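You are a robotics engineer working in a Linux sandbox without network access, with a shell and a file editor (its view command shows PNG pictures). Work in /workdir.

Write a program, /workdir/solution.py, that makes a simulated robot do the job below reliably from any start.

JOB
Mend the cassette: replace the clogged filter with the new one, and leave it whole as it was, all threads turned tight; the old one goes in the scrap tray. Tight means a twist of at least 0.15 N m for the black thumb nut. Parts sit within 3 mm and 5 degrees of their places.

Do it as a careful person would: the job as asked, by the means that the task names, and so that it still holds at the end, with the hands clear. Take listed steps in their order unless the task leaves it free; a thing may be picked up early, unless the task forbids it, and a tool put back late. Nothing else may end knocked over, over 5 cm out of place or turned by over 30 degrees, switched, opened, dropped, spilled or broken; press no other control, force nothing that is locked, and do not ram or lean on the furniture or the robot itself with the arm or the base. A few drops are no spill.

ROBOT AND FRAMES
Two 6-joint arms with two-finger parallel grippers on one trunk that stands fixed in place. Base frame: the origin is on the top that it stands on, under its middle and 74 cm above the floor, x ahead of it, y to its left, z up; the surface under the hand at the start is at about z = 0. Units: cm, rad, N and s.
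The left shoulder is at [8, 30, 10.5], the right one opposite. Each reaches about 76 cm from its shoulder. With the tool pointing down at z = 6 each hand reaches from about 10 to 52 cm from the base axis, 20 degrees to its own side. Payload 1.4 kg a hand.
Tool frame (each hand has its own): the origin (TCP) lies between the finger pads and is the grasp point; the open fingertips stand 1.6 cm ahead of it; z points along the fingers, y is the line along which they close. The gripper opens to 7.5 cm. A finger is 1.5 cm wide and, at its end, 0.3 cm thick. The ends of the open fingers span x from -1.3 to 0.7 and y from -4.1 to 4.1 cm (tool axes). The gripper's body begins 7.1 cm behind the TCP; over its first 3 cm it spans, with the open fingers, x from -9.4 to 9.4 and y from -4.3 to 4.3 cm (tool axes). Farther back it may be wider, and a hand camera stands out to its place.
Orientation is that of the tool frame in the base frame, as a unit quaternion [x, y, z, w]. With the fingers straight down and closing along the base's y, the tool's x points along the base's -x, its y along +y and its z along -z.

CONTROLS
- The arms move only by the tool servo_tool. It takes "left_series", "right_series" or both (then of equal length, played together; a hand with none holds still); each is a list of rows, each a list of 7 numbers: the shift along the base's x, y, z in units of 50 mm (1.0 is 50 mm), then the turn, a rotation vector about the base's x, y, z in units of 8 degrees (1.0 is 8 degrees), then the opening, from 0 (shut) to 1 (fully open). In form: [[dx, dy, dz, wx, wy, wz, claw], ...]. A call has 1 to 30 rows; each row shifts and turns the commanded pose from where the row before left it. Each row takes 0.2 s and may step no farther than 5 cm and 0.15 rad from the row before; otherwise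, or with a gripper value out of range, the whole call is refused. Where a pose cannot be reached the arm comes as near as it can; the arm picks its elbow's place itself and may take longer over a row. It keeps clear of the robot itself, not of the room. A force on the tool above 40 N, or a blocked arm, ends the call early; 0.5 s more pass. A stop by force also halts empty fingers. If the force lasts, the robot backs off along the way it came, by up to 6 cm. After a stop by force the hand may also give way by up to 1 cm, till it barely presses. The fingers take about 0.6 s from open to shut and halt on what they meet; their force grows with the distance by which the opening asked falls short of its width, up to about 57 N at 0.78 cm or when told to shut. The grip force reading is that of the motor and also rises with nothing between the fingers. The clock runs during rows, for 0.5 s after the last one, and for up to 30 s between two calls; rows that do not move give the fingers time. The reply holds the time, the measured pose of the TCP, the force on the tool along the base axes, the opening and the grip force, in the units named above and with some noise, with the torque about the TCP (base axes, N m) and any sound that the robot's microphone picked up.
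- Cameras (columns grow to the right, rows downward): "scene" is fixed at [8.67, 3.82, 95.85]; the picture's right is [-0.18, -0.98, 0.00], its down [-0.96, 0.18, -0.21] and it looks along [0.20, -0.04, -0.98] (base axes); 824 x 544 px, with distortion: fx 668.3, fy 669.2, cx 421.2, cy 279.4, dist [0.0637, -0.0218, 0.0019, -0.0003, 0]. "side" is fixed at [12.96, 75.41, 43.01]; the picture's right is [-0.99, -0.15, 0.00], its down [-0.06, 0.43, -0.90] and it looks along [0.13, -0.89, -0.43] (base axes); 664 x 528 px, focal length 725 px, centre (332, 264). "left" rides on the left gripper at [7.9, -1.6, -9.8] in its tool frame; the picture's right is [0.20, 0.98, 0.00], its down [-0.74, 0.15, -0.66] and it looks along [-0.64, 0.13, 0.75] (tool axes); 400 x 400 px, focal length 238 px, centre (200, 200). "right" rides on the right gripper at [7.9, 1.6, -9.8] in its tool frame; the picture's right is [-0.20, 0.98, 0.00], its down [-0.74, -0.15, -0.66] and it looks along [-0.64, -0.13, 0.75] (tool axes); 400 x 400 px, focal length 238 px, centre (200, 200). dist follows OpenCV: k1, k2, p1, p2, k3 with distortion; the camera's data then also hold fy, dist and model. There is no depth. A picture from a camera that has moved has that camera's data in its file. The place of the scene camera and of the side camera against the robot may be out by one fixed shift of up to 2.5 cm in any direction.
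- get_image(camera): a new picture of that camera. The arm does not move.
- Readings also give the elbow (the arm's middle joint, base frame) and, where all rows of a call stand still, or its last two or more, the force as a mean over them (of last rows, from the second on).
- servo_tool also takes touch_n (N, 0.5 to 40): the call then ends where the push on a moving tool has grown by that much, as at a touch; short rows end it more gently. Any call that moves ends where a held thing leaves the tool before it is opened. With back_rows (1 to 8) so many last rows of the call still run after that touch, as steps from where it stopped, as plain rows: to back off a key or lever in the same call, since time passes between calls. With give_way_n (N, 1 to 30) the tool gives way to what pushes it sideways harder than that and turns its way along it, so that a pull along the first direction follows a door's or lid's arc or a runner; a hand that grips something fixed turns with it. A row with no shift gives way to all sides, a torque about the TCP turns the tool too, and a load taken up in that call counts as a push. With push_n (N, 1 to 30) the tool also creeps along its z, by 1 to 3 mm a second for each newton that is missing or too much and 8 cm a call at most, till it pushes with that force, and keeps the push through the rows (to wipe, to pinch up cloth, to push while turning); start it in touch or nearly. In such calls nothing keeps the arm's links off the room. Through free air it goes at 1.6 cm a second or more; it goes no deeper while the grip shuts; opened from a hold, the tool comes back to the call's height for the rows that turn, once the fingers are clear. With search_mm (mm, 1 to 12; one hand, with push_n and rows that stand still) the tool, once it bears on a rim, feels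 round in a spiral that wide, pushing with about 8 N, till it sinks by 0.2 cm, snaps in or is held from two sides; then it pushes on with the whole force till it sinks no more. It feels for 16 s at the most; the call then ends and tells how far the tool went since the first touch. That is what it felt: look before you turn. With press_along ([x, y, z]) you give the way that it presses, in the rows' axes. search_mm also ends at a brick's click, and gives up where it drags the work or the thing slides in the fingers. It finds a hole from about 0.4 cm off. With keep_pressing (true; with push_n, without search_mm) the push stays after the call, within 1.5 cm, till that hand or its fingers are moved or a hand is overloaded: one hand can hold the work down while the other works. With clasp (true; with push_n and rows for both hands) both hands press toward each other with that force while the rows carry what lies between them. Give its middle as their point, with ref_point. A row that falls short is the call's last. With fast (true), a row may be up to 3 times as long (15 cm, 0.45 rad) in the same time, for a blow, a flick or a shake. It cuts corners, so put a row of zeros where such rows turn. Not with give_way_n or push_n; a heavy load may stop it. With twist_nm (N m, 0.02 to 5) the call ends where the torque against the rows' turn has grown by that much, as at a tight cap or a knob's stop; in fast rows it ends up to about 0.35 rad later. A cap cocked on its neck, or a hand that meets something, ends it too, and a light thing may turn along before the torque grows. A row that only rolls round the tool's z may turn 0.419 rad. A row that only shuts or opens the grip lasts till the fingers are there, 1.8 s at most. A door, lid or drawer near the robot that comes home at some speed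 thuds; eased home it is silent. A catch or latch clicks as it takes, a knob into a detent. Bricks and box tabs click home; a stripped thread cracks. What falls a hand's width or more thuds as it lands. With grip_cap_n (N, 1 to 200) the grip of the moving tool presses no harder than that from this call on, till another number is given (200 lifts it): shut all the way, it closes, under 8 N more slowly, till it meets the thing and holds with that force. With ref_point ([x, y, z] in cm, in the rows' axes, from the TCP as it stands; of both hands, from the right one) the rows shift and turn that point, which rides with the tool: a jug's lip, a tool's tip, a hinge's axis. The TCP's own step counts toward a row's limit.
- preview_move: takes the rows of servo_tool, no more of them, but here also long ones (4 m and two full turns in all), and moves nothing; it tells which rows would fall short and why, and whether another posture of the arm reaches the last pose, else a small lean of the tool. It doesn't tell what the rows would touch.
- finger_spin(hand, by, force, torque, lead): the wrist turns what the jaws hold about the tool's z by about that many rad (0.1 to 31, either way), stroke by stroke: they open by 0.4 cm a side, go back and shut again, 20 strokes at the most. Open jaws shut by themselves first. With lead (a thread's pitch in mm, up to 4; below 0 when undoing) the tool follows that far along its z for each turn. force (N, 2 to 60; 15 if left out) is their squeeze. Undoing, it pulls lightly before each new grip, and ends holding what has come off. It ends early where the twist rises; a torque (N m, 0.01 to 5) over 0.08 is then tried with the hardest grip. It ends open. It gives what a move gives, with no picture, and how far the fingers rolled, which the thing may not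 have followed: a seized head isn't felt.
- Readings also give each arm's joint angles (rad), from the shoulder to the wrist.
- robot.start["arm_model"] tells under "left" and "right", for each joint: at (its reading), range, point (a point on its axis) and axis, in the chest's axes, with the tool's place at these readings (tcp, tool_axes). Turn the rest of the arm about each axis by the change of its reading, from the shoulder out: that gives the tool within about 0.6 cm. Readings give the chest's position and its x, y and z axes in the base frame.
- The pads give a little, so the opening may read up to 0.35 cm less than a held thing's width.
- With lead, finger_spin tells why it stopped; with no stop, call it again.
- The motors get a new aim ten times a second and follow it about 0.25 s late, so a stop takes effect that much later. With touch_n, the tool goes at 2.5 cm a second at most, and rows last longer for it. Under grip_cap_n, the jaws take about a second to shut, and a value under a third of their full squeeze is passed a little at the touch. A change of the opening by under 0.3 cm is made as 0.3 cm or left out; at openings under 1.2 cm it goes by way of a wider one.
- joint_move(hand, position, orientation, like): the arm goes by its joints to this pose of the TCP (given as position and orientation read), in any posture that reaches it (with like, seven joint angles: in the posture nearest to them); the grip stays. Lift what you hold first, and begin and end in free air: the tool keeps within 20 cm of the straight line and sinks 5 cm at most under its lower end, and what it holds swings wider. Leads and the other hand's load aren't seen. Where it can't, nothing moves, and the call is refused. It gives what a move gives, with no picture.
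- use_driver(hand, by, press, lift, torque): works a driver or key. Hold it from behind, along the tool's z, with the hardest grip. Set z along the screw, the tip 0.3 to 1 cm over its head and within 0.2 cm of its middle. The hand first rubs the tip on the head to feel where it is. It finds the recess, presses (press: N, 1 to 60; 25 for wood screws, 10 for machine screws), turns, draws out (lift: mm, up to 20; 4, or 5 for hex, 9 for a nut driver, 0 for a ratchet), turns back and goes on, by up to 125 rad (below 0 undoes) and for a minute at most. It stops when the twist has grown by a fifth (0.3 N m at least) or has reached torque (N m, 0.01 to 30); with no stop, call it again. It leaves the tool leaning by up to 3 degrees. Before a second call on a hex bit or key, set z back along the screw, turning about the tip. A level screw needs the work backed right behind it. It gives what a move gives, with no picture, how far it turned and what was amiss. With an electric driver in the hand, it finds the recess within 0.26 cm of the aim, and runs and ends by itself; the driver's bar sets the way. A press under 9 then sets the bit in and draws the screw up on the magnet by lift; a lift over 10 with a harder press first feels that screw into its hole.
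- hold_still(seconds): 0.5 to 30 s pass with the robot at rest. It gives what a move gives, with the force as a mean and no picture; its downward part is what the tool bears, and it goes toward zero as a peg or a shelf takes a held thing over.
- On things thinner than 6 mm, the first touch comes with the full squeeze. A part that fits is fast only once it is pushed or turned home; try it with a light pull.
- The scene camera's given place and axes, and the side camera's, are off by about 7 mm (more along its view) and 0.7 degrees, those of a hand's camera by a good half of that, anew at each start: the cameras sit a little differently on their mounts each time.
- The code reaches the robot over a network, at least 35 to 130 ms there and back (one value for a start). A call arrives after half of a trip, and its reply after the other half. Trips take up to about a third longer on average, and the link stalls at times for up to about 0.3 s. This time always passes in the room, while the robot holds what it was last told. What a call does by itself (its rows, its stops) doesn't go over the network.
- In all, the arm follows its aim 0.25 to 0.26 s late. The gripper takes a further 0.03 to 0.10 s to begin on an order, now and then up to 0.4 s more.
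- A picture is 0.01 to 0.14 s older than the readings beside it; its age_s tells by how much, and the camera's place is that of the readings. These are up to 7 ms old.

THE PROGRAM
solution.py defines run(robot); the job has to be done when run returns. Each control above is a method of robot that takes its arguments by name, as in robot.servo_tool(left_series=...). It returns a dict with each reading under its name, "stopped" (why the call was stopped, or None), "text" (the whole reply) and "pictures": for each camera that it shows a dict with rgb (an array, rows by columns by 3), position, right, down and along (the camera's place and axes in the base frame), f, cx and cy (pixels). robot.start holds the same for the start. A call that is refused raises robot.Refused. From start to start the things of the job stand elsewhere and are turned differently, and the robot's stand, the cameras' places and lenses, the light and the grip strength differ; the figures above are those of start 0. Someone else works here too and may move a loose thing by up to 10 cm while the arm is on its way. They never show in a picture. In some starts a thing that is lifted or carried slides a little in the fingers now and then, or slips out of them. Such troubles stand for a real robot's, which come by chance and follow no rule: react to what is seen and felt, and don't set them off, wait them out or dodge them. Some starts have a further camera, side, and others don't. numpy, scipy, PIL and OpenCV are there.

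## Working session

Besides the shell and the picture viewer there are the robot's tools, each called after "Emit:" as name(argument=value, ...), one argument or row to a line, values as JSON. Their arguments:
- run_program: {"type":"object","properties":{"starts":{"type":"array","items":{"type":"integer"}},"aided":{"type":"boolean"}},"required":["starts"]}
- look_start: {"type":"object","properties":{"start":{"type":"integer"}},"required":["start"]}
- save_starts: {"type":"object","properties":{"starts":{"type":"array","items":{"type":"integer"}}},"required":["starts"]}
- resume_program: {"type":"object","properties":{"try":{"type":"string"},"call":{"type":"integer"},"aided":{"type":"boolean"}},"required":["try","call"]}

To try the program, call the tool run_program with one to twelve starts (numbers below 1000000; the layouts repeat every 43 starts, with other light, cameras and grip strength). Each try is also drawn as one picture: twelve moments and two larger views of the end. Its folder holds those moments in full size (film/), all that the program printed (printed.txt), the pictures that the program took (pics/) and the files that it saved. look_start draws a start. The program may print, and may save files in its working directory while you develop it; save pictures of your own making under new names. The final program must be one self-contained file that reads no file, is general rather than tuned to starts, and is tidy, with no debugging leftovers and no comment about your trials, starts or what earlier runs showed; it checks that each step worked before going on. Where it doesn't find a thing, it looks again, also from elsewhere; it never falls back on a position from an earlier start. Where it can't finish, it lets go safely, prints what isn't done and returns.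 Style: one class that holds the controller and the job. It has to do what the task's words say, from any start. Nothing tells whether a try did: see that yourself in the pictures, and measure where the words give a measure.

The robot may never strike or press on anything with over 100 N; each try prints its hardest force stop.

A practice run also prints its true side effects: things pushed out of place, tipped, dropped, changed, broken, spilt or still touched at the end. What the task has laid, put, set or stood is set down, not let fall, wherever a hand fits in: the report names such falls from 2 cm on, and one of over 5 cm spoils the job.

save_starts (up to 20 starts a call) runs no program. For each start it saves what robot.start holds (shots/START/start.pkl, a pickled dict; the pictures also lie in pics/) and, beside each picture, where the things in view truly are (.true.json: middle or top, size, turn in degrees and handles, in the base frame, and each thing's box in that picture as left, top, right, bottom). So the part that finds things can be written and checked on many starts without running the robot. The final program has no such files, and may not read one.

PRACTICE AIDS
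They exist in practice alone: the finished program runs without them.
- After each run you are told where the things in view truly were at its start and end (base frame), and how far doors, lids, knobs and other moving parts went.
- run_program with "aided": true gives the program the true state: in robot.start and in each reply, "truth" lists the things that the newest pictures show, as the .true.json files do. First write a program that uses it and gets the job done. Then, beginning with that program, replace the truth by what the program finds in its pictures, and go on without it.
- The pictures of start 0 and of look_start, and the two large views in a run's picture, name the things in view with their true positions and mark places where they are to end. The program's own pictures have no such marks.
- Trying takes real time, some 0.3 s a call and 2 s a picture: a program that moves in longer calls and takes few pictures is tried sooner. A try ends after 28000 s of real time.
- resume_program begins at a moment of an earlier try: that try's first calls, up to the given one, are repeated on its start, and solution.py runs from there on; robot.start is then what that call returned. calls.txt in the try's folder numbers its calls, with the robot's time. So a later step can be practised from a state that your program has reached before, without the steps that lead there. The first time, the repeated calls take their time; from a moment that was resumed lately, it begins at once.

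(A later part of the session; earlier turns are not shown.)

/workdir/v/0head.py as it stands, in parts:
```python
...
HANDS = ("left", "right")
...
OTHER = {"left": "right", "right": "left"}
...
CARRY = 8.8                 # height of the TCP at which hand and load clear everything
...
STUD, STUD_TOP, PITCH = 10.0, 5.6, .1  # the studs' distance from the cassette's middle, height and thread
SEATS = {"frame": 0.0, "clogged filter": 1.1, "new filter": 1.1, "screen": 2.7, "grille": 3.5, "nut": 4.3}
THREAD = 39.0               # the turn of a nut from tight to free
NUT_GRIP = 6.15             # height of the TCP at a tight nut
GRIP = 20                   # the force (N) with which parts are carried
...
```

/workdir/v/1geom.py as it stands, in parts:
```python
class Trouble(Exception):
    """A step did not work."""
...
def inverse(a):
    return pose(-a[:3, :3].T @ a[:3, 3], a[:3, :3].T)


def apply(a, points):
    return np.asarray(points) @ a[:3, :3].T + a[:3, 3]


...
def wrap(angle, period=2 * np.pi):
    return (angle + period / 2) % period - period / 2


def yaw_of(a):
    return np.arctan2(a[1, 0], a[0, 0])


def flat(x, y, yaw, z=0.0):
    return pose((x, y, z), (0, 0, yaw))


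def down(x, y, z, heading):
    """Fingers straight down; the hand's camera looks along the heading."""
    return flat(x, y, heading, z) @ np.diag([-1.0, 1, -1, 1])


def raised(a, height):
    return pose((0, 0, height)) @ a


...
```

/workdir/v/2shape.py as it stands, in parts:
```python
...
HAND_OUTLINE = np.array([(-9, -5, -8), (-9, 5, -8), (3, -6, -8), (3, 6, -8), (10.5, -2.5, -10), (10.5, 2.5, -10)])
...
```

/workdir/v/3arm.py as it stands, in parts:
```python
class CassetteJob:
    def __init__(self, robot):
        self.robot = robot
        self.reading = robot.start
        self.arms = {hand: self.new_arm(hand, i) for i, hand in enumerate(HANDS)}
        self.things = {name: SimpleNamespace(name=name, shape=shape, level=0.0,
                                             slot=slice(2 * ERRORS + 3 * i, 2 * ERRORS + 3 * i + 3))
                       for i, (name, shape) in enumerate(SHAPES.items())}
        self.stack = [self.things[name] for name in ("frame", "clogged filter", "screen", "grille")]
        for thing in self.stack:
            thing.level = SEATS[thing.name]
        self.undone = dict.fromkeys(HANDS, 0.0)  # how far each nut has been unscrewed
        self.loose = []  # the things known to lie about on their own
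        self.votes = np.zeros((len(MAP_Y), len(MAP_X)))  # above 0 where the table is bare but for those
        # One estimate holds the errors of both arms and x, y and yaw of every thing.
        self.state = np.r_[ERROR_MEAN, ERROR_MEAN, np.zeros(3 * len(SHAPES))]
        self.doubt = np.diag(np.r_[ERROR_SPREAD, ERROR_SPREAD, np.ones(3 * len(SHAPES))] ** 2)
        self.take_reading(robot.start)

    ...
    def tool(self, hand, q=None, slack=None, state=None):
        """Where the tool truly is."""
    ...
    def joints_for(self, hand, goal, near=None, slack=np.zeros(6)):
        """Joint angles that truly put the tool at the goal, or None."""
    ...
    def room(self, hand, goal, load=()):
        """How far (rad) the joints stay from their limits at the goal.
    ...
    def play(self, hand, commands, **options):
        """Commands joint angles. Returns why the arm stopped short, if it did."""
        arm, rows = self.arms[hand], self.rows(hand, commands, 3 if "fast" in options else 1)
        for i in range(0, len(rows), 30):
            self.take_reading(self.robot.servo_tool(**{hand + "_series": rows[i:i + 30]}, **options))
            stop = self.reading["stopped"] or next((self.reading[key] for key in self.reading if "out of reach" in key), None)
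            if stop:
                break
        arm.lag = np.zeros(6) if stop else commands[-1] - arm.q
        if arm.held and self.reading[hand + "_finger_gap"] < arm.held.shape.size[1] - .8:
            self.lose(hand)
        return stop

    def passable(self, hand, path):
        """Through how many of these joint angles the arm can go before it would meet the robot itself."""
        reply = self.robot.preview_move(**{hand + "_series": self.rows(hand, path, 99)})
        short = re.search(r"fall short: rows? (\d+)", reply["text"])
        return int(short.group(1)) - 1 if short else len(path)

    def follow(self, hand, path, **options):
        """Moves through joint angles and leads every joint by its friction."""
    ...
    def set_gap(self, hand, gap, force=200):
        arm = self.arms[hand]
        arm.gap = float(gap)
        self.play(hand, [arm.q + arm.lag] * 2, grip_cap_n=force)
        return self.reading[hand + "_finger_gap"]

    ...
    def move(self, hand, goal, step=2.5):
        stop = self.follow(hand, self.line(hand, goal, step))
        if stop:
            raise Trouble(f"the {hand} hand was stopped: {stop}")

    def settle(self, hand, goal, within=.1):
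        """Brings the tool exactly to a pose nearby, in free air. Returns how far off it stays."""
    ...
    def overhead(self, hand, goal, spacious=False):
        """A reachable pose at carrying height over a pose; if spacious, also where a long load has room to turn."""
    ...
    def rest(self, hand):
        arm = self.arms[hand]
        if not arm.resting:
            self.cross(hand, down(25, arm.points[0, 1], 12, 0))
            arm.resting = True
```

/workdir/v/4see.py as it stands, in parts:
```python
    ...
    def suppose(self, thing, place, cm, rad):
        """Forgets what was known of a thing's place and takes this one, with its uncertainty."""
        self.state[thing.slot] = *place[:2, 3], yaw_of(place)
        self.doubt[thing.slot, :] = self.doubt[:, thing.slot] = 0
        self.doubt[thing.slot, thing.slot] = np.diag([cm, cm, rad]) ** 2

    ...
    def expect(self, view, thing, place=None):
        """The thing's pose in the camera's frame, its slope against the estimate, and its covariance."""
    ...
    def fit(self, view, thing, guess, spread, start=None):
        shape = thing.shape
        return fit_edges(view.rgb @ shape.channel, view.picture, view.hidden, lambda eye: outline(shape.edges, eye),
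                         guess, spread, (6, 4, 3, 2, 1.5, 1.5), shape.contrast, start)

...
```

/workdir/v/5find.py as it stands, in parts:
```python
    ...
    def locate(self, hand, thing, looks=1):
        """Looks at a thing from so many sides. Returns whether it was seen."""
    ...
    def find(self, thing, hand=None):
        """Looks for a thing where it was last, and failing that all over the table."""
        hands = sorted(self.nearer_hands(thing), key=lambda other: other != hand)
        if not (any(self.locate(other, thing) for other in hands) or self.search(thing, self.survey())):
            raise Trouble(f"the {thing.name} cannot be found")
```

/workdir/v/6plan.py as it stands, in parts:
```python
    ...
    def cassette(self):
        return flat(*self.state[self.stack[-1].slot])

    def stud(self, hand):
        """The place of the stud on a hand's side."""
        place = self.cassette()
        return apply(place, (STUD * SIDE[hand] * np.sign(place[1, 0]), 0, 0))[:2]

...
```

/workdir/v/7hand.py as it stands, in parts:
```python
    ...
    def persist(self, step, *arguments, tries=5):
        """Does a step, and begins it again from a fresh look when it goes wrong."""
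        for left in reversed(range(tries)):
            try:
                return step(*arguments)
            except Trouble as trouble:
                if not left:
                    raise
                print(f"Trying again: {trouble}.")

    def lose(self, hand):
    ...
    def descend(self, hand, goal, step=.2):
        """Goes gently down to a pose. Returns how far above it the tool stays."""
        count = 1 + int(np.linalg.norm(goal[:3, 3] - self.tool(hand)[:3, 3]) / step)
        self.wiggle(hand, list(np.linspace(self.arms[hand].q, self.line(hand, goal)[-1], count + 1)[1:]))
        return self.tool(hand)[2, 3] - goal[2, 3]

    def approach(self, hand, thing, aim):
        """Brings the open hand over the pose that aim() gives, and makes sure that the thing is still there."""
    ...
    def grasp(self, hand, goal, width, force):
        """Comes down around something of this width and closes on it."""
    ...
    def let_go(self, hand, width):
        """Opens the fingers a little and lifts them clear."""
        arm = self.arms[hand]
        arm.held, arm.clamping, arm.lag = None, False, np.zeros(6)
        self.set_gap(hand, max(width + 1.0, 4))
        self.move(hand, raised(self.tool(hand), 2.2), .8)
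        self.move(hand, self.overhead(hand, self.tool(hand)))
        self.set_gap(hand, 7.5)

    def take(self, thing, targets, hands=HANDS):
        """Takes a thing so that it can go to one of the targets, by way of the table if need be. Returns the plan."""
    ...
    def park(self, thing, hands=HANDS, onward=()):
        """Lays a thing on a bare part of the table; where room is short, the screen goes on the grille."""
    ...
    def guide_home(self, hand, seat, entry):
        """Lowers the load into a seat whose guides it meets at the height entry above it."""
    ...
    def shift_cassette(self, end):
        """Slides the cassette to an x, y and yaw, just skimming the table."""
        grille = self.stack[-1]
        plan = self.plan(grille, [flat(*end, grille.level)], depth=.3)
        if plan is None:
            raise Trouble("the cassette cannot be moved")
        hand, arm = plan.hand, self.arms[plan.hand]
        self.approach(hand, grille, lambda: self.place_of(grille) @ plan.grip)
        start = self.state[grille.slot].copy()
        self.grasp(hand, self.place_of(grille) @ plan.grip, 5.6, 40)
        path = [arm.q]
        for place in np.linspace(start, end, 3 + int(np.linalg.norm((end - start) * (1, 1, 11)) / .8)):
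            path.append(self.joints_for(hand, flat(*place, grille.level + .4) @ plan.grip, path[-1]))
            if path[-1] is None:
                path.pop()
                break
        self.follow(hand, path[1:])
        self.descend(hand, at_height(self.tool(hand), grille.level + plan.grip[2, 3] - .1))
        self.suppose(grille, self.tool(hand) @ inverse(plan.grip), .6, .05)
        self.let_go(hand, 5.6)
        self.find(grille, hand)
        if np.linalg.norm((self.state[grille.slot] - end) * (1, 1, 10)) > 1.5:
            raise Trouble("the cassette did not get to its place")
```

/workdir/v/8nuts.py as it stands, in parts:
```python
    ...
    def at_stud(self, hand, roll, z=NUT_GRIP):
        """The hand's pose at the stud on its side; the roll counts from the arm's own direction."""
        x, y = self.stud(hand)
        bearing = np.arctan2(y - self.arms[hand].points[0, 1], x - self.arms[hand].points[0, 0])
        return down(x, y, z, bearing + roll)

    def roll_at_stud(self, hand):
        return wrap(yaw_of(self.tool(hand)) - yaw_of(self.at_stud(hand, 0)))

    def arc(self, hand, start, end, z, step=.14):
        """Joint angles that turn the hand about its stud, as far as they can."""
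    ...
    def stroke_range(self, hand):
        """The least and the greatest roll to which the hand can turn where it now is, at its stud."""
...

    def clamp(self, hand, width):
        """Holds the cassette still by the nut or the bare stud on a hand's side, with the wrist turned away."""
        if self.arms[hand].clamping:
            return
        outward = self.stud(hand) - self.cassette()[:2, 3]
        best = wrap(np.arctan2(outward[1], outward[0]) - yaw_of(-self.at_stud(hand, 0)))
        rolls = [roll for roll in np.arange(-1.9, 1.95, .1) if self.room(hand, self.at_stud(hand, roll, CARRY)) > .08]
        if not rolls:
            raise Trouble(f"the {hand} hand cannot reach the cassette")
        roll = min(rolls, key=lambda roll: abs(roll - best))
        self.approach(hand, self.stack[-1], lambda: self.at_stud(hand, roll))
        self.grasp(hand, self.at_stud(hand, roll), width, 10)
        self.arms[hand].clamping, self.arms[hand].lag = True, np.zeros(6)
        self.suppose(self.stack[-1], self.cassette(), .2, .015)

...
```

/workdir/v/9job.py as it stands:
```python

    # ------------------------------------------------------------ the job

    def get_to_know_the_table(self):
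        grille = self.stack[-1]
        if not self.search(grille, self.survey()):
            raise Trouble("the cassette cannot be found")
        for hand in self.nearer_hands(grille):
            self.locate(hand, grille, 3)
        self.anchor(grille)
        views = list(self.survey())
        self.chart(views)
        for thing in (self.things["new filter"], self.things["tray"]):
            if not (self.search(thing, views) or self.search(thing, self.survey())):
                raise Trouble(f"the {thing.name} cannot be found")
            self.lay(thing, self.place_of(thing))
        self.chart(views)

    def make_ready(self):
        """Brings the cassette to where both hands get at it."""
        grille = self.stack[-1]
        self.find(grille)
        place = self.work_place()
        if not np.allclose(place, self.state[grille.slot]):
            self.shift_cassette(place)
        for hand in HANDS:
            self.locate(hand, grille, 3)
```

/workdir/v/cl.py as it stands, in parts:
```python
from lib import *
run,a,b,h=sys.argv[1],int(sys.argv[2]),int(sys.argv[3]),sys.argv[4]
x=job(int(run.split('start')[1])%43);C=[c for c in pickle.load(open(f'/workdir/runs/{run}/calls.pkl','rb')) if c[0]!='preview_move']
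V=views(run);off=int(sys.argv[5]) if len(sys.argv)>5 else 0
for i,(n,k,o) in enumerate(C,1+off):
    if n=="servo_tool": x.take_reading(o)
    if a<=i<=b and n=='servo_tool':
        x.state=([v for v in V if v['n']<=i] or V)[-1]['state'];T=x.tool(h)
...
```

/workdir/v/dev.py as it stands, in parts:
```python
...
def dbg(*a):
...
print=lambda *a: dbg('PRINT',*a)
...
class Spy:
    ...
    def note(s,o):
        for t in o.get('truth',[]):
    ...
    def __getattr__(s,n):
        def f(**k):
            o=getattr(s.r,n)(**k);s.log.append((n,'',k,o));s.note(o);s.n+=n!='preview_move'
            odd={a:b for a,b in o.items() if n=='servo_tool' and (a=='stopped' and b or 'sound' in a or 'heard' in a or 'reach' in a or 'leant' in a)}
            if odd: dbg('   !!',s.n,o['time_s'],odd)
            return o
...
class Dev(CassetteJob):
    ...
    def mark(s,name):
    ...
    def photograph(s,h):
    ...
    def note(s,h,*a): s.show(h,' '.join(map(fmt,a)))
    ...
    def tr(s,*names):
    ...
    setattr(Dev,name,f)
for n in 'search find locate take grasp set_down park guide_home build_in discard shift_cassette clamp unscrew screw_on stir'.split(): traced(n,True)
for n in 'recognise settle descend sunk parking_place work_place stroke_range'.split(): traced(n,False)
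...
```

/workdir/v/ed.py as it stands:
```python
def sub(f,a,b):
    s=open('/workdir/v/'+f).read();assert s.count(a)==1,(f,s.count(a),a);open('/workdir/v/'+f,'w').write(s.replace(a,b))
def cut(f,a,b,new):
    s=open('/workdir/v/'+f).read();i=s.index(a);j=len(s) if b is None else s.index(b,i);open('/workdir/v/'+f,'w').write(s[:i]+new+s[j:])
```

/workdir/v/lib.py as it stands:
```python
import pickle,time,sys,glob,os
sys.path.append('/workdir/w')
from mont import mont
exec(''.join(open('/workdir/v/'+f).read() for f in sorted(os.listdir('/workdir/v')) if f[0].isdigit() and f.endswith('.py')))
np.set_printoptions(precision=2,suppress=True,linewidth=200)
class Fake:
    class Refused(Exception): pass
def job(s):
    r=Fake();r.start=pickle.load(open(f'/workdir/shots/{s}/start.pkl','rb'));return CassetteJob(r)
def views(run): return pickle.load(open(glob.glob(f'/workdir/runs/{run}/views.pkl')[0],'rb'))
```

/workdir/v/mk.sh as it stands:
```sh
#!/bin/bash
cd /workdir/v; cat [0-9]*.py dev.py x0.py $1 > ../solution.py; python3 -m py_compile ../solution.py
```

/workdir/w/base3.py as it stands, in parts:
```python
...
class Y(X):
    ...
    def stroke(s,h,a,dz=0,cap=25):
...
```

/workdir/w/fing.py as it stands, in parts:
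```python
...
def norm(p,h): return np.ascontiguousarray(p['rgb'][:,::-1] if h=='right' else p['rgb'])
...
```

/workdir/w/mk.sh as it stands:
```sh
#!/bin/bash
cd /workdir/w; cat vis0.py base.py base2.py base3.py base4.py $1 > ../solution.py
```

```bash
cd /workdir/v; cat > p1.py <<'EOF'
from ed import *
cut('8nuts.py','    def clamp(self, hand, width):',None,'''    def width_at_stud(self, hand):
        return .6 if self.undone[hand] is None else 2.6

    def nut_grip(self, hand):
        """The height of the TCP at the nut on a hand's side."""
        return NUT_GRIP + np.clip(self.undone[hand] or 0, 0, THREAD) * PITCH / (2 * np.pi)

    def clamp(self, hand):
        """Holds the cassette still by the nut or the bare stud on a hand's side, with the wrist turned away."""
        if self.arms[hand].clamping:
            return
        outward = self.stud(hand) - self.cassette()[:2, 3]
        best = wrap(np.arctan2(outward[1], outward[0]) - yaw_of(-self.at_stud(hand, 0)))
        rolls = [roll for roll in np.arange(-1.9, 1.95, .1) if self.room(hand, self.at_stud(hand, roll, CARRY)) > .08]
        if not rolls:
            raise Trouble(f"the {hand} hand cannot reach the cassette")
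        roll = min(rolls, key=lambda roll: abs(roll - best))
        self.approach(hand, self.stack[-1], lambda: self.at_stud(hand, roll))
        self.grasp(hand, self.at_stud(hand, roll), self.width_at_stud(hand), 10)
        self.arms[hand].clamping, self.arms[hand].lag = True, np.zeros(6)
        self.suppose(self.stack[-1], self.cassette(), .2, .015)

    def unclamp(self):
        for hand, arm in self.arms.items():
            if arm.clamping:
                self.let_go(hand, self.width_at_stud(hand))
                self.suppose(self.stack[-1], self.cassette(), .3, .02)

    def grip_nut(self, hand, force):
        """Takes hold of the nut on a hand's side while the other hand holds the cassette. Returns the range of a stroke."""
        self.clamp(OTHER[hand])
        self.approach(hand, self.stack[-1], lambda: self.at_stud(hand, 0))
        self.grasp(hand, self.at_stud(hand, 0, self.nut_grip(hand)), 2.6, force)
        return self.stroke_range(hand)

    def turn_to(self, hand, roll, **options):
        """Turns the hand about its stud, and with it the nut if the fingers are shut."""
        start, shut = self.roll_at_stud(hand), not self.arms[hand].gap
        path = self.arc(hand, start, roll, self.nut_grip(hand), .28 if shut else .42)
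        if path:
            self.follow(hand, path, **options)
        self.undone[hand] += shut * (self.roll_at_stud(hand) - start)

    def grip_anew(self, hand, roll, force):
        self.set_gap(hand, 4.2)
        self.turn_to(hand, roll, fast=True)
        if abs(self.set_gap(hand, 0, force) - 2.5) > .4:
            self.let_go(hand, 2.6)
            raise Trouble(f"the {hand} hand lost its nut")

    def unscrew(self, hand):
        """Takes off the nut on a hand's side, and ends holding it."""
        arm, nut, grille = self.arms[hand], self.things[hand + " nut"], self.stack[-1]
        low, high = self.grip_nut(hand, 200 if self.undone[hand] < 1 else 30)
        needed = max(THREAD + 3, self.undone[hand] + 6)
        for _ in range(60):
            self.turn_to(hand, high, fast=True)
            if self.undone[hand] > needed:
                break
            self.grip_anew(hand, max(low, high - 1 - needed + self.undone[hand]), 30)
        self.set_gap(hand, 4.2)
        self.turn_to(hand, 0, fast=True)
        seat = self.at_stud(hand, 0, self.nut_grip(hand))
        self.settle(hand, seat, .1)
        self.set_gap(hand, 0, GRIP)
        undone, self.undone[hand] = self.undone[hand], None
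        arm.held, arm.grasp = nut, inverse(down(0, 0, NUT_GRIP - SEATS["nut"], 0))
        self.move(hand, raised(seat, 2), .4)
        view = self.photograph(hand)
        guess, _, spread = self.expect(view, grille)
        if self.fit(view, grille, guess, spread).share < .84 or not view.load_seen:
            arm.held, self.undone[hand] = None, undone
            self.descend(hand, seat)
            self.let_go(hand, 2.6)
            raise Trouble(f"the {nut.name} has not come off")

    def take_off_nut(self, hand):
        if self.undone[hand] is not None:
            self.unscrew(hand)
        self.unclamp()
        self.park(self.things[hand + " nut"], [hand])

    def start_nut(self, hand):
        """Puts the nut of a hand's side on its stud and turns it into the thread."""
        arm, nut, grille = self.arms[hand], self.things[hand + " nut"], self.stack[-1]
        level = SEATS["nut"] + THREAD * PITCH / (2 * np.pi)
        self.take(nut, [flat(*self.stud(hand), turn, level) for turn in np.arange(12) * np.pi / 6], [hand])
        if not self.locate(hand, grille, 2):
            self.find(grille)
        turn = yaw_of(self.at_stud(hand, 0)) - yaw_of(inverse(arm.grasp))
        self.guide_home(hand, flat(*self.stud(hand), turn, level), STUD_TOP - level)
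        arm.held, self.undone[hand] = None, THREAD
        self.turn_to(hand, -1.5, twist_nm=.2)
        self.let_go(hand, 2.6)
        self.suppose(grille, self.cassette(), .3, .02)

    def twist(self, hand):
        """The torque with which the nut resists being tightened, with some of the wrist's friction."""
        return self.reading[hand + "_wrist_torque"][2]

    def tighten(self, hand, low):
        """Turns the nut on in small steps until it is tight. Returns whether it is."""
        twists = []
        self.grip_anew(hand, max(low + 1.6, 0), 200)
        for _ in range(12):
            self.turn_to(hand, self.roll_at_stud(hand) - .12)
            twists.append(self.twist(hand))
            self.note(hand, self.undone[hand])
            if min(twists[-2:]) > TIGHT and len(twists) > 1 or twists[-1] > TIGHT + .12:
                return True
        return np.median(twists[-5:]) > TIGHT - .1

    def screw_on(self, hand):
        """Puts on the nut of a hand's side, runs it down and tightens it."""
        if self.undone[hand] is None:
            self.start_nut(hand)
        low, high = self.grip_nut(hand, 30)
        while self.undone[hand] > -15:
            self.turn_to(hand, low, fast=self.undone[hand] > 10, twist_nm=.2)
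            self.note(hand, self.undone[hand])
            if (self.reading["stopped"] or self.twist(hand) > .25) and self.tighten(hand, low):
                break
            self.grip_anew(hand, high, 30)
        self.let_go(hand, 2.6)
        if not -15 < self.undone[hand] < 8:
            self.undone[hand] = max(self.undone[hand], 0)
            self.unscrew(hand)
            raise Trouble(f"the {hand} nut did not run down its thread")
        self.undone[hand] = 0.0
        self.unclamp()
''')
sub('0head.py','NUT_GRIP = 6.15 ','TIGHT = .45                 # the twist (N m) to which a nut is turned; the wrist\'s friction is up to .15 of it\nNUT_GRIP = 6.15 ')
sub('3arm.py','''        self.undone = dict.fromkeys(HANDS, 0.0)  # how far each nut has been unscrewed
''','''        self.undone = dict.fromkeys(HANDS, 0.0)  # how far each nut has been unscrewed; None while it is off
        self.home = None  # x, y and yaw at which the cassette belongs
''')
sub('3arm.py','''if "fast" in options else 1''','''if options.get("fast") else 1''')
sub('3arm.py','''down(25, arm.points[0, 1], 12, 0))''','''down(25, arm.points[0, 1], CARRY if arm.held else 12, 0))''')
sub('7hand.py','''            except Trouble as trouble:
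                if not left:
                    raise
                print(f"Trying again: {trouble}.")
''','''            except (Trouble, self.robot.Refused) as trouble:
                if not left:
                    raise
                print(f"Trying again: {trouble}.")
                self.withdraw()

    def withdraw(self):
        """Lets go of the cassette and lifts both hands clear of everything."""
        self.unclamp()
        for hand, arm in self.arms.items():
            if not arm.held and arm.gap < 7.5:
                self.let_go(hand, self.reading[hand + "_finger_gap"])
            elif self.tool(hand)[2, 3] < CARRY - 1:
                self.move(hand, self.overhead(hand, self.tool(hand)), .8)
''')
sub('7hand.py','tries=5','tries=7')
sub('7hand.py','''        start = self.state[grille.slot].copy()
''','''        start = self.state[grille.slot].copy()
        self.home = start if self.home is None else self.home
''')
sub('7hand.py','''        self.set_gap(hand, max(width + 1.0, 4))
''','''        self.set_gap(hand, np.clip(width + 1, 4, 7.5))
''')
cut('9job.py','        for hand in HANDS:\n            self.locate(hand, grille, 3)',None,'''        for hand in HANDS:
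            self.locate(hand, grille, 3)
        self.home = self.state[grille.slot].copy() if self.home is None else self.home

    def put_cassette_back(self):
        grille = self.stack[-1]
        self.find(grille)
        if np.linalg.norm((self.state[grille.slot] - self.home) * (1, 1, 10)) > 1.5:
            self.shift_cassette(self.home)

    def steps(self):
        things = self.things
        return [("find the cassette, the new filter and the tray", self.get_to_know_the_table),
                ("bring the cassette between the hands", self.make_ready),
                *((f"take off the {hand} nut", self.take_off_nut, hand) for hand in HANDS),
                *((f"take off the {name}", self.park, things[name]) for name in ("grille", "screen")),
                ("put the clogged filter in the scrap tray", self.discard, things["clogged filter"]),
                *((f"put in the {name}", self.build_in, things[name]) for name in ("new filter", "screen", "grille")),
                *((f"tighten the {hand} nut", self.screw_on, hand) for hand in HANDS),
                ("put the cassette back in its place", self.put_cassette_back)]
''')
EOF
python3 p1.py
cat > x9.py <<'EOF'
RESUME=('026_start0','in new filter')
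def exp(x):
    x.home=np.array([27,0,np.radians(-112)]) ;x.undone=dict(left=None,right=None)
    for name,step,*a in x.steps()[8:]:
        x.persist(step,*a,tries=4);x.tr('frame','screen','grille','nut');x.mark(name)
    for h in HANDS: x.rest(h)
EOF
sed -i 's/discard shift_cassette clamp unscrew screw_on stir/discard shift_cassette clamp unscrew screw_on stir start_nut tighten/' dev.py
./mk.sh x9.py
```

```text
(no output)
```

Emit:
resume_program(
  try="026_start0",
  call=349,
  aided=true,
)

```text
start 0: the program ran to its end; ended at 954 s after 169 calls; force stops 1, the hardest at 53 N; side effects: fc grille is still touched; picture: runs/027_start0/film.png
truly, at the start (base frame, cm): cassette frame middle [27.4, 0.0, 2.8], turned -112.0 degrees; carbon pad middle [27.4, 0.0, 0.7], turned -112.0 degrees; new filter middle [32.1, 24.4, 0.8], turned -151.0 degrees; dust screen middle [27.4, 0.0, 3.1], turned -112.0 degrees; grille middle [27.4, 0.0, 3.9], turned -112.0 degrees; black thumb nut middle [31.2, 9.3, 5.0], turned -112.0 degrees; black thumb nut middle [23.5, -9.2, 5.0], turned -112.0 degrees; clogged filter middle [27.4, 0.0, 1.9], turned -112.0 degrees; scrap tray top [33.5, -22.3, 0.4], turned -94.0 degrees; scrap tray middle [33.5, -22.3, 1.4], turned -94.0 degrees; battery lid middle [33.7, 44.2, 1.7], turned -90.0 degrees; parts board middle [27.9, 49.2, 0.8], turned -90.0 degrees; circuit board middle [30.9, 54.3, 2.1], turned -92.0 degrees; filter cassette leaflet middle [60.8, 6.0, 13.3], turned -92.0 degrees; key mat middle [21.1, 54.4, 1.2], turned -90.0 degrees; remote control leaflet middle [53.3, 66.0, 13.3], turned -90.0 degrees
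truly, at the end (base frame, cm): cassette frame middle [27.6, 19.6, 2.8], turned -66.0 degrees; carbon pad middle [27.6, 19.5, 0.7], turned -66.0 degrees; new filter middle [27.7, 19.6, 1.9], turned 114.0 degrees; dust screen middle [27.6, 19.6, 3.1], turned -66.0 degrees; grille middle [27.6, 19.6, 3.9], turned -66.0 degrees; black thumb nut middle [21.0, 30.5, 0.7], turned -167.0 degrees; black thumb nut middle [21.0, -33.0, 0.7], turned -168.0 degrees; clogged filter middle [33.8, -22.2, 1.2], turned 176.0 degrees; scrap tray top [33.5, -22.3, 0.4], turned -94.0 degrees; black battery middle [26.9, 42.0, 1.5], turned -90.0 degrees; infrared window middle [20.3, 44.2, 1.4], turned -87.0 degrees; scrap tray middle [33.5, -22.3, 1.4], turned -94.0 degrees; black battery middle [26.9, 46.4, 1.5], turned -90.0 degrees; parts board middle [27.9, 49.2, 0.8], turned -90.0 degrees; key mat middle [21.1, 54.4, 1.2], turned -90.0 degrees; circuit board middle [30.9, 54.3, 2.1], turned -92.0 degrees
```

```bash
cd /workdir; cut -c1-190 runs/027_start0/dbg.txt
```

```text
build_in screen @ 349 653.50
 take screen .. @ 349 653.50
     learn 0 shown 0.89 share 1.00 u 9 [ 0.02 -0.06  0.25 -0.37 -0.28 -0.08]
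  recognise view screen -> 0.05
  grasp right [ 38.01 -35.     1.8  175.9 ] 5.60 20 @ 355 659.70
   settle right [ 38.01 -35.     3.3  175.9 ] 0.20 -> 0.10
   descend right [ 38.01 -35.     1.8  175.9 ] 0.40 -> -0.02
   settle right [ 38.01 -35.     1.8  175.9 ] 0.15 -> 0.08
    grasp 1 True [ 0.13  0.01  0.02 -0.01 -0.12  0.22]
 locate right new filter 2 @ 365 676.20
    grasp 2 True [ 0.   -0.   -0.02  0.36  0.23 -0.01]
  recognise view new filter -> None
    grasp 3 True [-0.    0.01  0.03  0.13  0.01  0.06]
  recognise view new filter -> None
    grasp 4 True [ 0.01 -0.01 -0.01 -0.08 -0.24 -0.06]
  recognise view new filter -> None
 find new filter @ 372 691.90
  locate left new filter @ 372 691.90
   !! 376 701.70 {'stopped': 'stopped in row 3 (left hand): the force on the tool passed its limit at 53 N (the readings are from after the stop); the commanded pose is now the measured one'
PRINT Trying again: the left hand was stopped: stopped in row 3 (left hand): the force on the tool passed its limit at 53 N (the readings are from after the stop); the commanded pose is now 
build_in screen @ 377 703.50
 take screen .. @ 377 703.50
 locate right new filter 2 @ 377 703.50
    grasp 5 True [ 0.   -0.   -0.02 -0.37  0.22 -0.08]
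  recognise view new filter -> None
    grasp 6 True [-0.01  0.01  0.    0.52 -0.09  0.15]
  recognise view new filter -> None
    grasp 7 True [ 0.01 -0.01  0.02 -0.26 -0.14 -0.04]
  recognise view new filter -> None
 find new filter @ 384 718.30
  locate left new filter @ 384 718.30
   recognise view new filter -> None
   recognise view new filter -> None
   recognise view new filter -> None
  locate right new filter @ 391 739.40
     grasp 11 True [-0.    0.   -0.02 -0.04  0.26 -0.02]
   recognise view new filter -> None
     grasp 12 True [-0.01  0.01  0.01  0.42 -0.13  0.12]
   recognise view new filter -> None
     grasp 13 True [ 0.02 -0.02 -0.01  0.05 -0.15 -0.11]
   recognise view new filter -> None
  search new filter .. @ 398 758.40
   locate left new filter @ 405 772.10
       learn 17 shown 1.00 share 1.00 u 1 [ 0.01  0.05 -0.02 -0.   -0.19 -0.32]
    recognise view new filter -> 0.08
 guide_home right [ 27.17  19.67   2.7  114.72] 2.90 @ 407 774.80
PRINT Trying again: the right hand cannot reach [27. 20.  9.].
build_in screen @ 408 777.60
 take screen .. @ 408 777.60
  park screen @ 408 777.60
   parking_place screen .. .. 1.20 -> [28.   -9.    0.    1.49]
   take screen .. .. @ 408 777.60
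     grasp 18 True [-0.01  0.01  0.02 -0.47  0.03  0.01]
PRINT Trying again: the place meant for the screen is not free.
build_in screen @ 410 781.90
 take screen .. @ 410 781.90
  park screen @ 410 781.90
   parking_place screen .. .. 1.20 -> [ 31.    -4.     0.   128.22]
   take screen .. .. @ 410 781.90
     grasp 19 True [-0.    0.01 -0.01  0.12  0.03  0.09]
   set_down right [ 31.    -4.     0.   128.22] @ 412 784.40
      grasp 20 True [ 0.01 -0.01  0.   -0.19 -0.04 -0.09]
    settle right [ 31.09  -4.1    4.98 -52.02] 0.25 -> 0.19
    descend right [ 31.09  -4.1    1.63 -52.02] 0.40 -> 0.15
     learn 21 shown 0.80 share 0.99 u 3 [ 0.01  0.04  0.16  0.01  0.3  -0.25]
  recognise view screen -> 0.12
  grasp left [ 30.92  -3.99   1.8  127.93] 5.60 20 @ 426 811.90
   settle left [ 30.92  -3.99   3.3  127.93] 0.20 -> 0.19
   descend left [ 30.92  -3.99   1.8  127.93] 0.40 -> -0.18
   settle left [ 30.92  -3.99   1.8  127.93] 0.15 -> 0.05
    grasp 22 True [-0.13 -0.04  0.03 -0.19  0.16  0.19]
 locate left new filter 2 @ 436 828.70
    grasp 23 True [ 0.    0.    0.    0.22 -0.05 -0.01]
     learn 23 shown 0.58 share 1.00 u 2 [ 0.1   0.03  0.02  0.07 -0.01  0.07]
  recognise view new filter -> 0.04
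    grasp 24 True [ 0.02 -0.    0.02  0.05  0.15 -0.01]
     learn 24 shown 0.55 share 1.00 u 28 [-0.17  0.14 -0.04 -0.04  0.12  0.06]
  recognise view new filter -> 0.06
 guide_home left [ 27.2   19.66   2.7  114.79] 2.90 @ 440 835.70
    grasp 25 True [-0.03  0.03 -0.   -0.09 -0.06 -0.07]
  settle left [ 27.13  19.77   7.71 114.69] 0.08 -> 0.05
  descend left [ 27.13  19.77   6.86 114.69] -> 0.09
     grasp 26 True [ 0.   -0.    0.    0.04  0.01  0.01]
  sunk left [ 27.13  19.77   6.86 114.69] -> True
  descend left [ 27.13  19.77   4.35 114.68] -> 0.07
     grasp 27 True [-0.   -0.   -0.   -0.22  0.26 -0.01]
  sunk left [ 27.13  19.77   4.45 114.68] -> True
    truth [('casse', 27.7, 19.6, 2.8, -66.0, 0), ('dust ', 27.7, 19.6, 3.1, -66.0, 0), ('grill', 16.5, 12.2, 0.4, -88.0, 0), ('black', 21.0, -33.0, 0.7, -168.0, 0)]
MARK put in the screen call 455 t 865.00 cpu 7.14 20:38:10
build_in grille @ 455 865.00
 take grille .. @ 455 865.00
     learn 28 shown 0.89 share 1.00 u 2 [-0.04 -0.1  -0.06 -0.04  0.14  0.25]
  recognise view grille -> 0.12
  grasp left [16.07 12.18  1.8  92.2 ] 5.60 20 @ 458 868.20
   settle left [16.07 12.18  3.3  92.2 ] 0.20 -> 0.15
   descend left [16.07 12.18  1.8  92.2 ] 0.40 -> 0.09
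   settle left [16.07 12.18  1.8  92.2 ] 0.15 -> 0.11
    grasp 29 True [ 0.04 -0.03 -0.06  0.05 -0.03 -0.12]
 locate left screen 2 @ 467 882.60
    grasp 30 True [-0.01 -0.01 -0.01 -0.09  0.04  0.01]
     learn 30 shown 0.54 share 0.97 u 3 [ 0.06  0.09 -0.06 -0.14 -0.01 -0.34]
  recognise view screen -> 0.13
    grasp 31 True [ 0.    0.01  0.01  0.17 -0.01 -0.01]
     learn 31 shown 0.58 share 1.00 u 6 [-0.04 -0.08  0.09 -0.05  0.1   0.06]
  recognise view screen -> 0.04
 guide_home left [ 27.16  19.66   3.5  114.5 ] 2.10 @ 473 897.20
    grasp 32 True [-0.    0.01 -0.   -0.15 -0.02 -0.02]
  settle left [ 27.15  19.63   7.82 114.64] 0.08 -> 0.06
  descend left [ 27.15  19.63   6.97 114.64] -> -0.03
     grasp 33 True [-0.   -0.   -0.   -0.03  0.1   0.01]
  sunk left [ 27.15  19.63   6.97 114.64] -> True
  descend left [ 27.15  19.63   5.27 114.62] -> 0.07
     grasp 34 True [-0.   -0.   -0.    0.01  0.19  0.02]
  sunk left [ 27.15  19.63   5.37 114.62] -> True
    truth [('casse', 27.6, 19.6, 2.8, -66.0, 0), ('dust ', 27.6, 19.6, 3.1, -66.0, 0), ('grill', 27.6, 19.6, 3.9, -66.0, 0), ('black', 21.0, -33.0, 0.7, -168.0, 0)]
MARK put in the grille call 486 t 918.50 cpu 8.12 20:39:03
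screw_on left @ 486 918.50
 start_nut left @ 486 918.50
  take left nut .. .. @ 486 918.50
      learn 35 shown 1.00 share 0.90 u 0 [-0.   -0.   -0.   -0.   -0.01 -0.01]
   recognise view left nut -> 1.52
   recognise view left nut -> None
   find left nut left @ 491 924.60
    locate left left nut @ 491 924.60
     recognise view left nut -> None
        learn 38 shown 1.00 share 0.98 u 7 [ 0.09  0.09 -0.   -0.01  0.01  0.07]
     recognise view left nut -> 0.10
PRINT Trying again: the left nut was not where it had been.
screw_on left @ 495 929.10
 start_nut left @ 495 929.10
  take left nut .. .. @ 495 929.10
      learn 39 shown 1.00 share 0.94 u 4 [-0.06  0.03 -0.03 -0.    0.02  0.03]
   recognise view left nut -> 0.02
   grasp left [  20.46   30.58    1.8  -179.8 ] 2.60 20 @ 498 932.30
   !! 500 934.90 {'left hand out of reach, approached as far as the arm can': "row 2 (row 2: the arm would meet the robot's body; short by 0.5 cm and 0.0 rad)"}
PRINT Trying again: the left hand was stopped: row 2 (row 2: the arm would meet the robot's body; short by 0.5 cm and 0.0 rad).
screw_on left @ 504 939.70
 start_nut left @ 504 939.70
  take left nut .. .. @ 504 939.70
      learn 40 shown 1.00 share 0.96 u 1 [-0.04  0.   -0.02 -0.    0.04 -0.01]
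   recognise view left nut -> 0.02
   grasp left [  20.44   30.57    1.8  -179.79] 2.60 20 @ 507 942.10
   !! 509 944.20 {'left hand out of reach, approached as far as the arm can': "row 1 (row 1: the arm would meet the robot's body; short by 0.5 cm and 0.0 rad)"}
PRINT Trying again: the left hand was stopped: row 1 (row 1: the arm would meet the robot's body; short by 0.5 cm and 0.0 rad).
screw_on left @ 513 948.90
 start_nut left @ 513 948.90
  take left nut .. .. @ 513 948.90
      learn 41 shown 1.00 share 1.00 u 1 [ 0.02  0.02  0.01 -0.02 -0.02  3.44]
   recognise view left nut -> 0.00
   grasp left [  20.44   30.58    1.8  -176.37] 2.60 20 @ 516 951.30
   !! 518 953.80 {'left hand out of reach, approached as far as the arm can': "row 2 (row 2: the arm would meet the robot's body; short by 0.4 cm and 0.0 rad)"}
Traceback (most recent call last):
  File "solution.py", line 1412, in run
    try: exp(x)
         ~~~^^^
  File "solution.py", line 1420, in exp
    x.persist(step,*a,tries=4);x.tr('frame','screen','grille','nut');x.mark(name)
    ~~~~~~~~~^^^^^^^^^^^^^^^^^
  File "solution.py", line 905, in persist
    return step(*arguments)
  File "solution.py", line 1403, in f
    try: r=getattr(CassetteJob,name)(s,*a,**k)
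           ~~~~~~~~~~~~~~~~~~~~~~~~~^^^^^^^^^^
  File "solution.py", line 1275, in screw_on
    self.start_nut(hand)
    ~~~~~~~~~~~~~~^^^^^^
  File "solution.py", line 1403, in f
    try: r=getattr(CassetteJob,name)(s,*a,**k)
           ~~~~~~~~~~~~~~~~~~~~~~~~~^^^^^^^^^^
  File "solution.py", line 1246, in start_nut
    self.take(nut, [flat(*self.stud(hand), turn, level) for turn in np.arange(12) * np.pi / 6], [hand])
    ~~~~~~~~~^^^^^^^^^^^^^^^^^^^^^^^^^^^^^^^^^^^^^^^^^^^^^^^^^^^^^^^^^^^^^^^^^^^^^^^^^^^^^^^^^^^^^^^^^^
  File "solution.py", line 1403, in f
    try: r=getattr(CassetteJob,name)(s,*a,**k)
           ~~~~~~~~~~~~~~~~~~~~~~~~~^^^^^^^^^^
  File "solution.py", line 989, in take
    self.grasp(hand, goal, thing.shape.size[1], GRIP)
    ~~~~~~~~~~^^^^^^^^^^^^^^^^^^^^^^^^^^^^^^^^^^^^^^^
  File "solution.py", line 1403, in f
    try: r=getattr(CassetteJob,name)(s,*a,**k)
           ~~~~~~~~~~~~~~~~~~~~~~~~~^^^^^^^^^^
  File "solution.py", line 960, in grasp
    self.move(hand, raised(goal, 2))
    ~~~~~~~~~^^^^^^^^^^^^^^^^^^^^^^^
  File "solution.py", line 449, in move
    raise Trouble(f"the {hand} hand was stopped: {stop}")
<run_path>.Trouble: the left hand was stopped: row 2 (row 2: the arm would meet the robot's body; short by 0.4 cm and 0.0 rad)
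```

View /workdir/runs/027_start0/film.png

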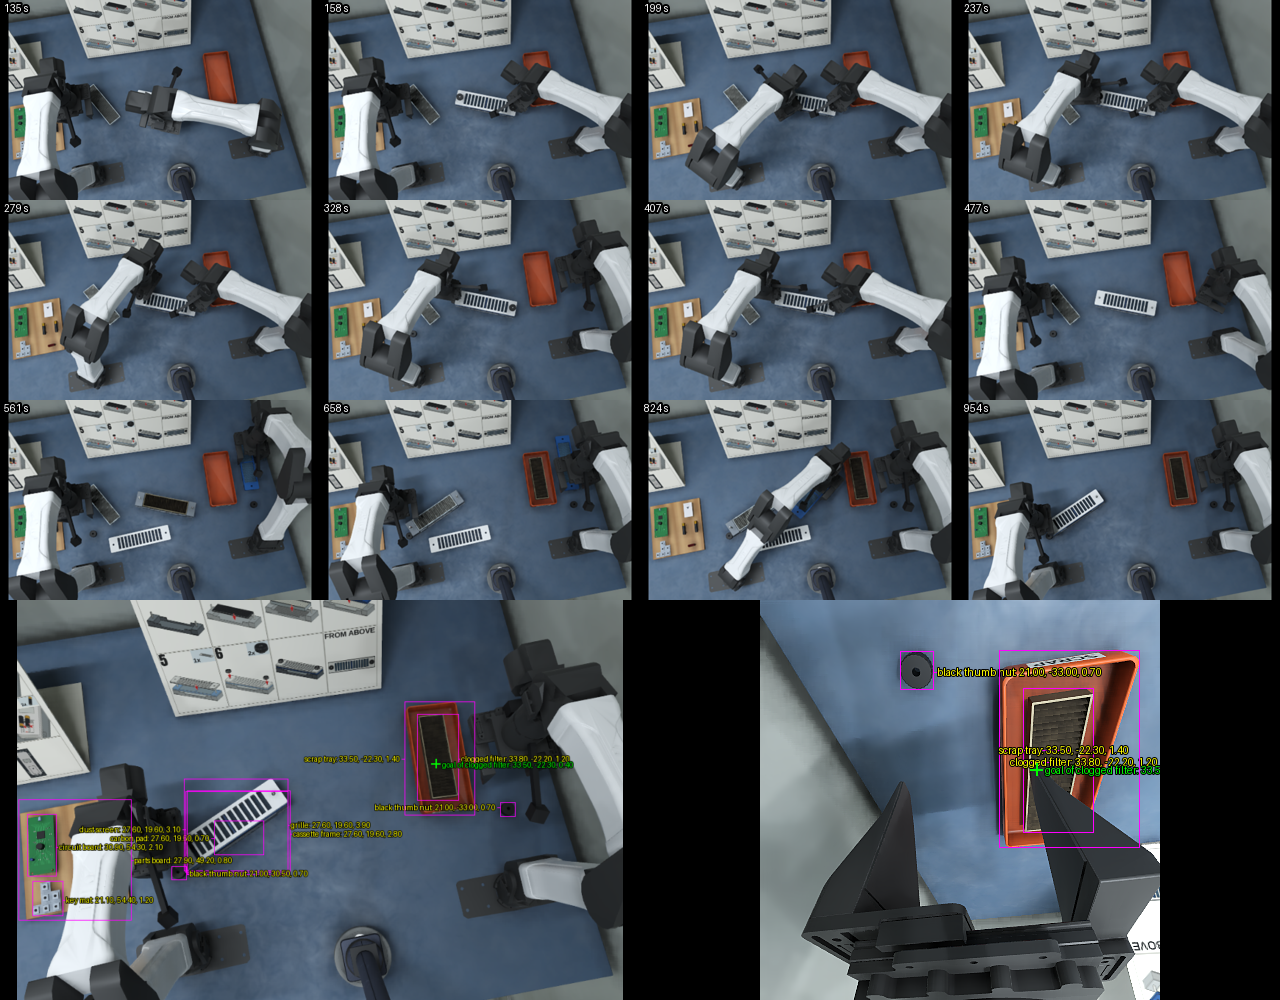

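```bash
cd /workdir; sed -n '345,356p' runs/026_start0/calls.txt | cut -c1-150; grep -c preview runs/026_start0/calls.txt; cd v; python3 cl.py 027_start0 350 378 left 349 | cut -c1-140
```

```text
345 641.8 s servo_tool
346 645.0 s servo_tool
347 645.1 s get_image
348 648.6 s servo_tool
349 648.7 s get_image
350 649.9 s servo_tool
351 651.1 s servo_tool
352 652.1 s servo_tool
353 653.5 s servo_tool
354 654.5 s servo_tool
355 658.8 s servo_tool
356 660.8 s servo_tool
4
350 650.9 0 [26.96  0.28  3.3 ] [-0.7 -0. ] -112 F [ 0. -0.  2.] Tz 0.0 gap 4.95 17.0 
351 652.1 3 [26.88  0.53  2.4 ] [-1.   0.8] -112 F [ 1. -1. -3.] Tz -0.04 gap 7.5 0.1 
352 653.3 3 [26.95  0.57  2.56] [-0.7  1. ] -111 F [ 0. -1. -3.] Tz -0.04 gap 7.5 0.0 
353 657.7 19 [25.2  30.02  6.01] [-0.8  0.1] -0 F [-7. -2. -4.] Tz -0.09 gap 7.5 0.1 
354 659.7 0 [25.25 30.02  6.05] [-0.7  0.1] -0 F [-4.  0. -1.] Tz -0.07 gap 7.5 0.1 
356 661.1 0 [25.04 29.95  5.99] [-0.6  0.2] -0 F [-3. -1. -2.] Tz -0.07 gap 7.5 0.1 
357 662.1 0 [25.06 29.95  6.  ] [-0.6  0.2] -0 F [-3. -0. -1.] Tz -0.01 gap 7.5 0.0 
358 664.3 0 [25.08 29.97  6.01] [-0.6  0.2] -0 F [-4. -1. -1.] Tz -0.03 gap 7.5 0.0 
359 666.5 0 [25.08 29.97  6.01] [-0.5  0.2] -0 F [-3. -0. -2.] Tz -0.06 gap 7.5 0.0 
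360 669.3 0 [25.1  29.97  6.02] [-0.5  0.2] -0 F [-3. -2. -2.] Tz -0.05 gap 7.5 0.1 
361 671.6 0 [25.12 29.97  6.04] [-0.5  0.2] -0 F [-4. -0. -1.] Tz -0.05 gap 7.5 0.0 
362 673.4 0 [25.13 29.98  6.04] [-0.4  0.2] -0 F [-3. -0. -1.] Tz -0.04 gap 7.5 0.1 
363 675.0 0 [25.13 29.98  6.04] [-0.4  0.2] -0 F [-3. -1. -1.] Tz -0.07 gap 7.5 0.1 
364 676.2 0 [25.13 29.98  6.04] [-0.5  0.2] -0 F [-3.  0. -1.] Tz -0.06 gap 7.5 0.1 
366 677.4 0 [25.13 29.98  6.04] [-0.5  0.2] -0 F [-2. -0. -0.] Tz -0.09 gap 7.5 0.1 
367 681.9 0 [25.17 29.98  6.06] [-0.4  0.2] -0 F [-3.  1. -1.] Tz -0.08 gap 7.5 0.0 
369 685.2 0 [25.17 29.98  6.07] [-0.4  0.2] -0 F [-2.  0. -2.] Tz -0.1 gap 7.5 0.0 
371 691.9 0 [25.19 29.98  6.06] [-0.4  0.2] -0 F [-2. -1. -0.] Tz -0.06 gap 7.5 0.0 
373 698.3 0 [25.23 29.98  6.08] [-0.4  0.2] -0 F [-2.  0. -1.] Tz -0.07 gap 7.5 0.1 
374 699.3 2 [25.51 29.95  4.05] [0.3 0.1] -0 F [3. 3. 7.] Tz -0.1 gap 7.5 0.1 
375 700.5 3 [25.48 29.95  3.99] [ 0.4 -0.1] -0 F [-0.  2.  7.] Tz -0.1 gap 7.5 0.1 
376 701.7 17 [24.85 30.06  4.15] [-1.1  0.9] -1 F [0. 0. 4.] Tz -0.12 gap 7.5 0.1 stopped in row 3 (left hand): the force on the tool passed
377 703.5 6 [25.39 29.93  8.01] [0.2 0.5] -1 F [ 0.  0. -3.] Tz -0.01 gap 7.5 0.1 
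378 704.5 2 [25.4  29.7  11.31] [ 1.1 -0.4] 0 F [-4. -1. -3.] Tz -0.09 gap 7.5 0.2 
```

```bash
cd /workdir/v; sed -i "s/s.n+=n!='preview_move'/s.n+=1/" dev.py; sed -i "s/ if c\[0\]!='preview_move'\]/]/" cl.py
cat > x10.py <<'EOF'
RESUME=None
def exp(x):
    h='left';arm=x.arms[h];arm.bound=99
    for bearing in (0,-.8,-1.3):
      for z in (1.8,8.8):
        row=[]
        for roll in (-1.8,-1.2,-.6,0,.6,1.2,1.8):
            goals=[flat(*arm.points[0,:2],bearing)@down(r,0,z,roll) for r in np.arange(26,7,-1.)]
            path=[x.joints_for(h,flat(*arm.points[0,:2],bearing)@down(26,0,12,roll*.5))]
            for g in goals:
                q=x.joints_for(h,g,path[-1])
                if q is None or (q<arm.limits[:,0]).any() or (q>arm.limits[:,1]).any(): break
                path.append(q)
            n=x.passable(h,path)
            g=goals[max(n-2,0)]
            row.append('%d%s(%.1f,%.1f)'%(28-n,'L' if n==len(path) else '',np.linalg.norm(apply(g,HAND_OUTLINE)[:,:2]-arm.points[0,:2],axis=1).min(),np.linalg.norm(apply(g,HAND_OUTLINE)[:,:2],axis=1).min()))
        dbg(bearing,z,*row)
EOF
./mk.sh x10.py
```

```text
(no output)
```

Emit:
run_program(
  starts=[0],
)

```text
start 0: the program ran to its end; ended at 5 s after 42 calls; force stops 0; side effects: none; picture: runs/028_start0/film.png
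truly, at the start (base frame, cm): cassette frame middle [27.4, 0.0, 2.8], turned -112.0 degrees; carbon pad middle [27.4, 0.0, 0.7], turned -112.0 degrees; new filter middle [32.1, 24.4, 0.8], turned -151.0 degrees; dust screen middle [27.4, 0.0, 3.1], turned -112.0 degrees; grille middle [27.4, 0.0, 3.9], turned -112.0 degrees; black thumb nut middle [31.2, 9.3, 5.0], turned -112.0 degrees; black thumb nut middle [23.5, -9.2, 5.0], turned -112.0 degrees; clogged filter middle [27.4, 0.0, 1.9], turned -112.0 degrees; scrap tray top [33.5, -22.3, 0.4], turned -94.0 degrees; scrap tray middle [33.5, -22.3, 1.4], turned -94.0 degrees; battery lid middle [33.7, 44.2, 1.7], turned -90.0 degrees; parts board middle [27.9, 49.2, 0.8], turned -90.0 degrees; circuit board middle [30.9, 54.3, 2.1], turned -92.0 degrees; filter cassette leaflet middle [60.8, 6.0, 13.3], turned -92.0 degrees; key mat middle [21.1, 54.4, 1.2], turned -90.0 degrees; remote control leaflet middle [53.3, 66.0, 13.3], turned -90.0 degrees
truly, at the end (base frame, cm): cassette frame middle [27.4, 0.0, 2.8], turned -112.0 degrees; carbon pad middle [27.4, 0.0, 0.7], turned -112.0 degrees; new filter middle [32.1, 24.4, 0.8], turned -151.0 degrees; dust screen middle [27.4, 0.0, 3.1], turned -112.0 degrees; grille middle [27.4, 0.0, 3.9], turned -112.0 degrees; black thumb nut middle [31.2, 9.3, 5.0], turned -112.0 degrees; black thumb nut middle [23.5, -9.2, 5.0], turned -112.0 degrees; clogged filter middle [27.4, 0.0, 1.9], turned -112.0 degrees; scrap tray top [33.5, -22.3, 0.4], turned -94.0 degrees; scrap tray middle [33.5, -22.3, 1.4], turned -94.0 degrees; battery lid middle [33.7, 44.2, 1.7], turned -90.0 degrees; parts board middle [27.9, 49.2, 0.8], turned -90.0 degrees; circuit board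 middle [30.9, 54.3, 2.1], turned -92.0 degrees; filter cassette leaflet middle [60.8, 6.0, 13.3], turned -92.0 degrees; key mat middle [21.1, 54.4, 1.2], turned -90.0 degrees; remote control leaflet middle [53.3, 66.0, 13.3], turned -90.0 degrees
```

```bash
cd /workdir; cat runs/028_start0/dbg.txt
```

```text
0 1.80 14(9.8,25.9) 13(6.4,26.5) 15(6.3,30.7) 17(7.0,30.2) 9(4.0,23.3) 13(6.4,24.7) 14(9.8,27.7)
0 8.80 12(8.1,25.0) 12(5.4,25.8) 9(4.0,28.3) 12(2.9,28.3) 9(4.0,23.3) 12(5.4,24.2) 12(8.1,26.3)
-0.80 1.80 16(11.7,15.4) 14(7.3,15.7) 15(6.3,16.2) 17(7.0,19.5) 9(4.0,20.0) 13(6.4,15.6) 14(9.8,14.8)
-0.80 8.80 12(8.1,15.5) 12(5.4,16.5) 9(4.0,16.4) 12(2.9,20.5) 9(4.0,20.0) 12(5.4,16.0) 12(8.1,15.4)
-1.30 1.80 18(13.5,7.6) 17(10.3,7.6) 15(6.3,9.0) 17(7.0,8.9) 10(3.9,16.4) 16(9.3,11.2) 17(12.6,6.9)
-1.30 8.80 12(8.1,13.1) 12(5.4,10.3) 9(4.0,14.4) 12(2.9,10.8) 9(4.0,16.8) 12(5.4,14.0) 12(8.1,11.3)
```

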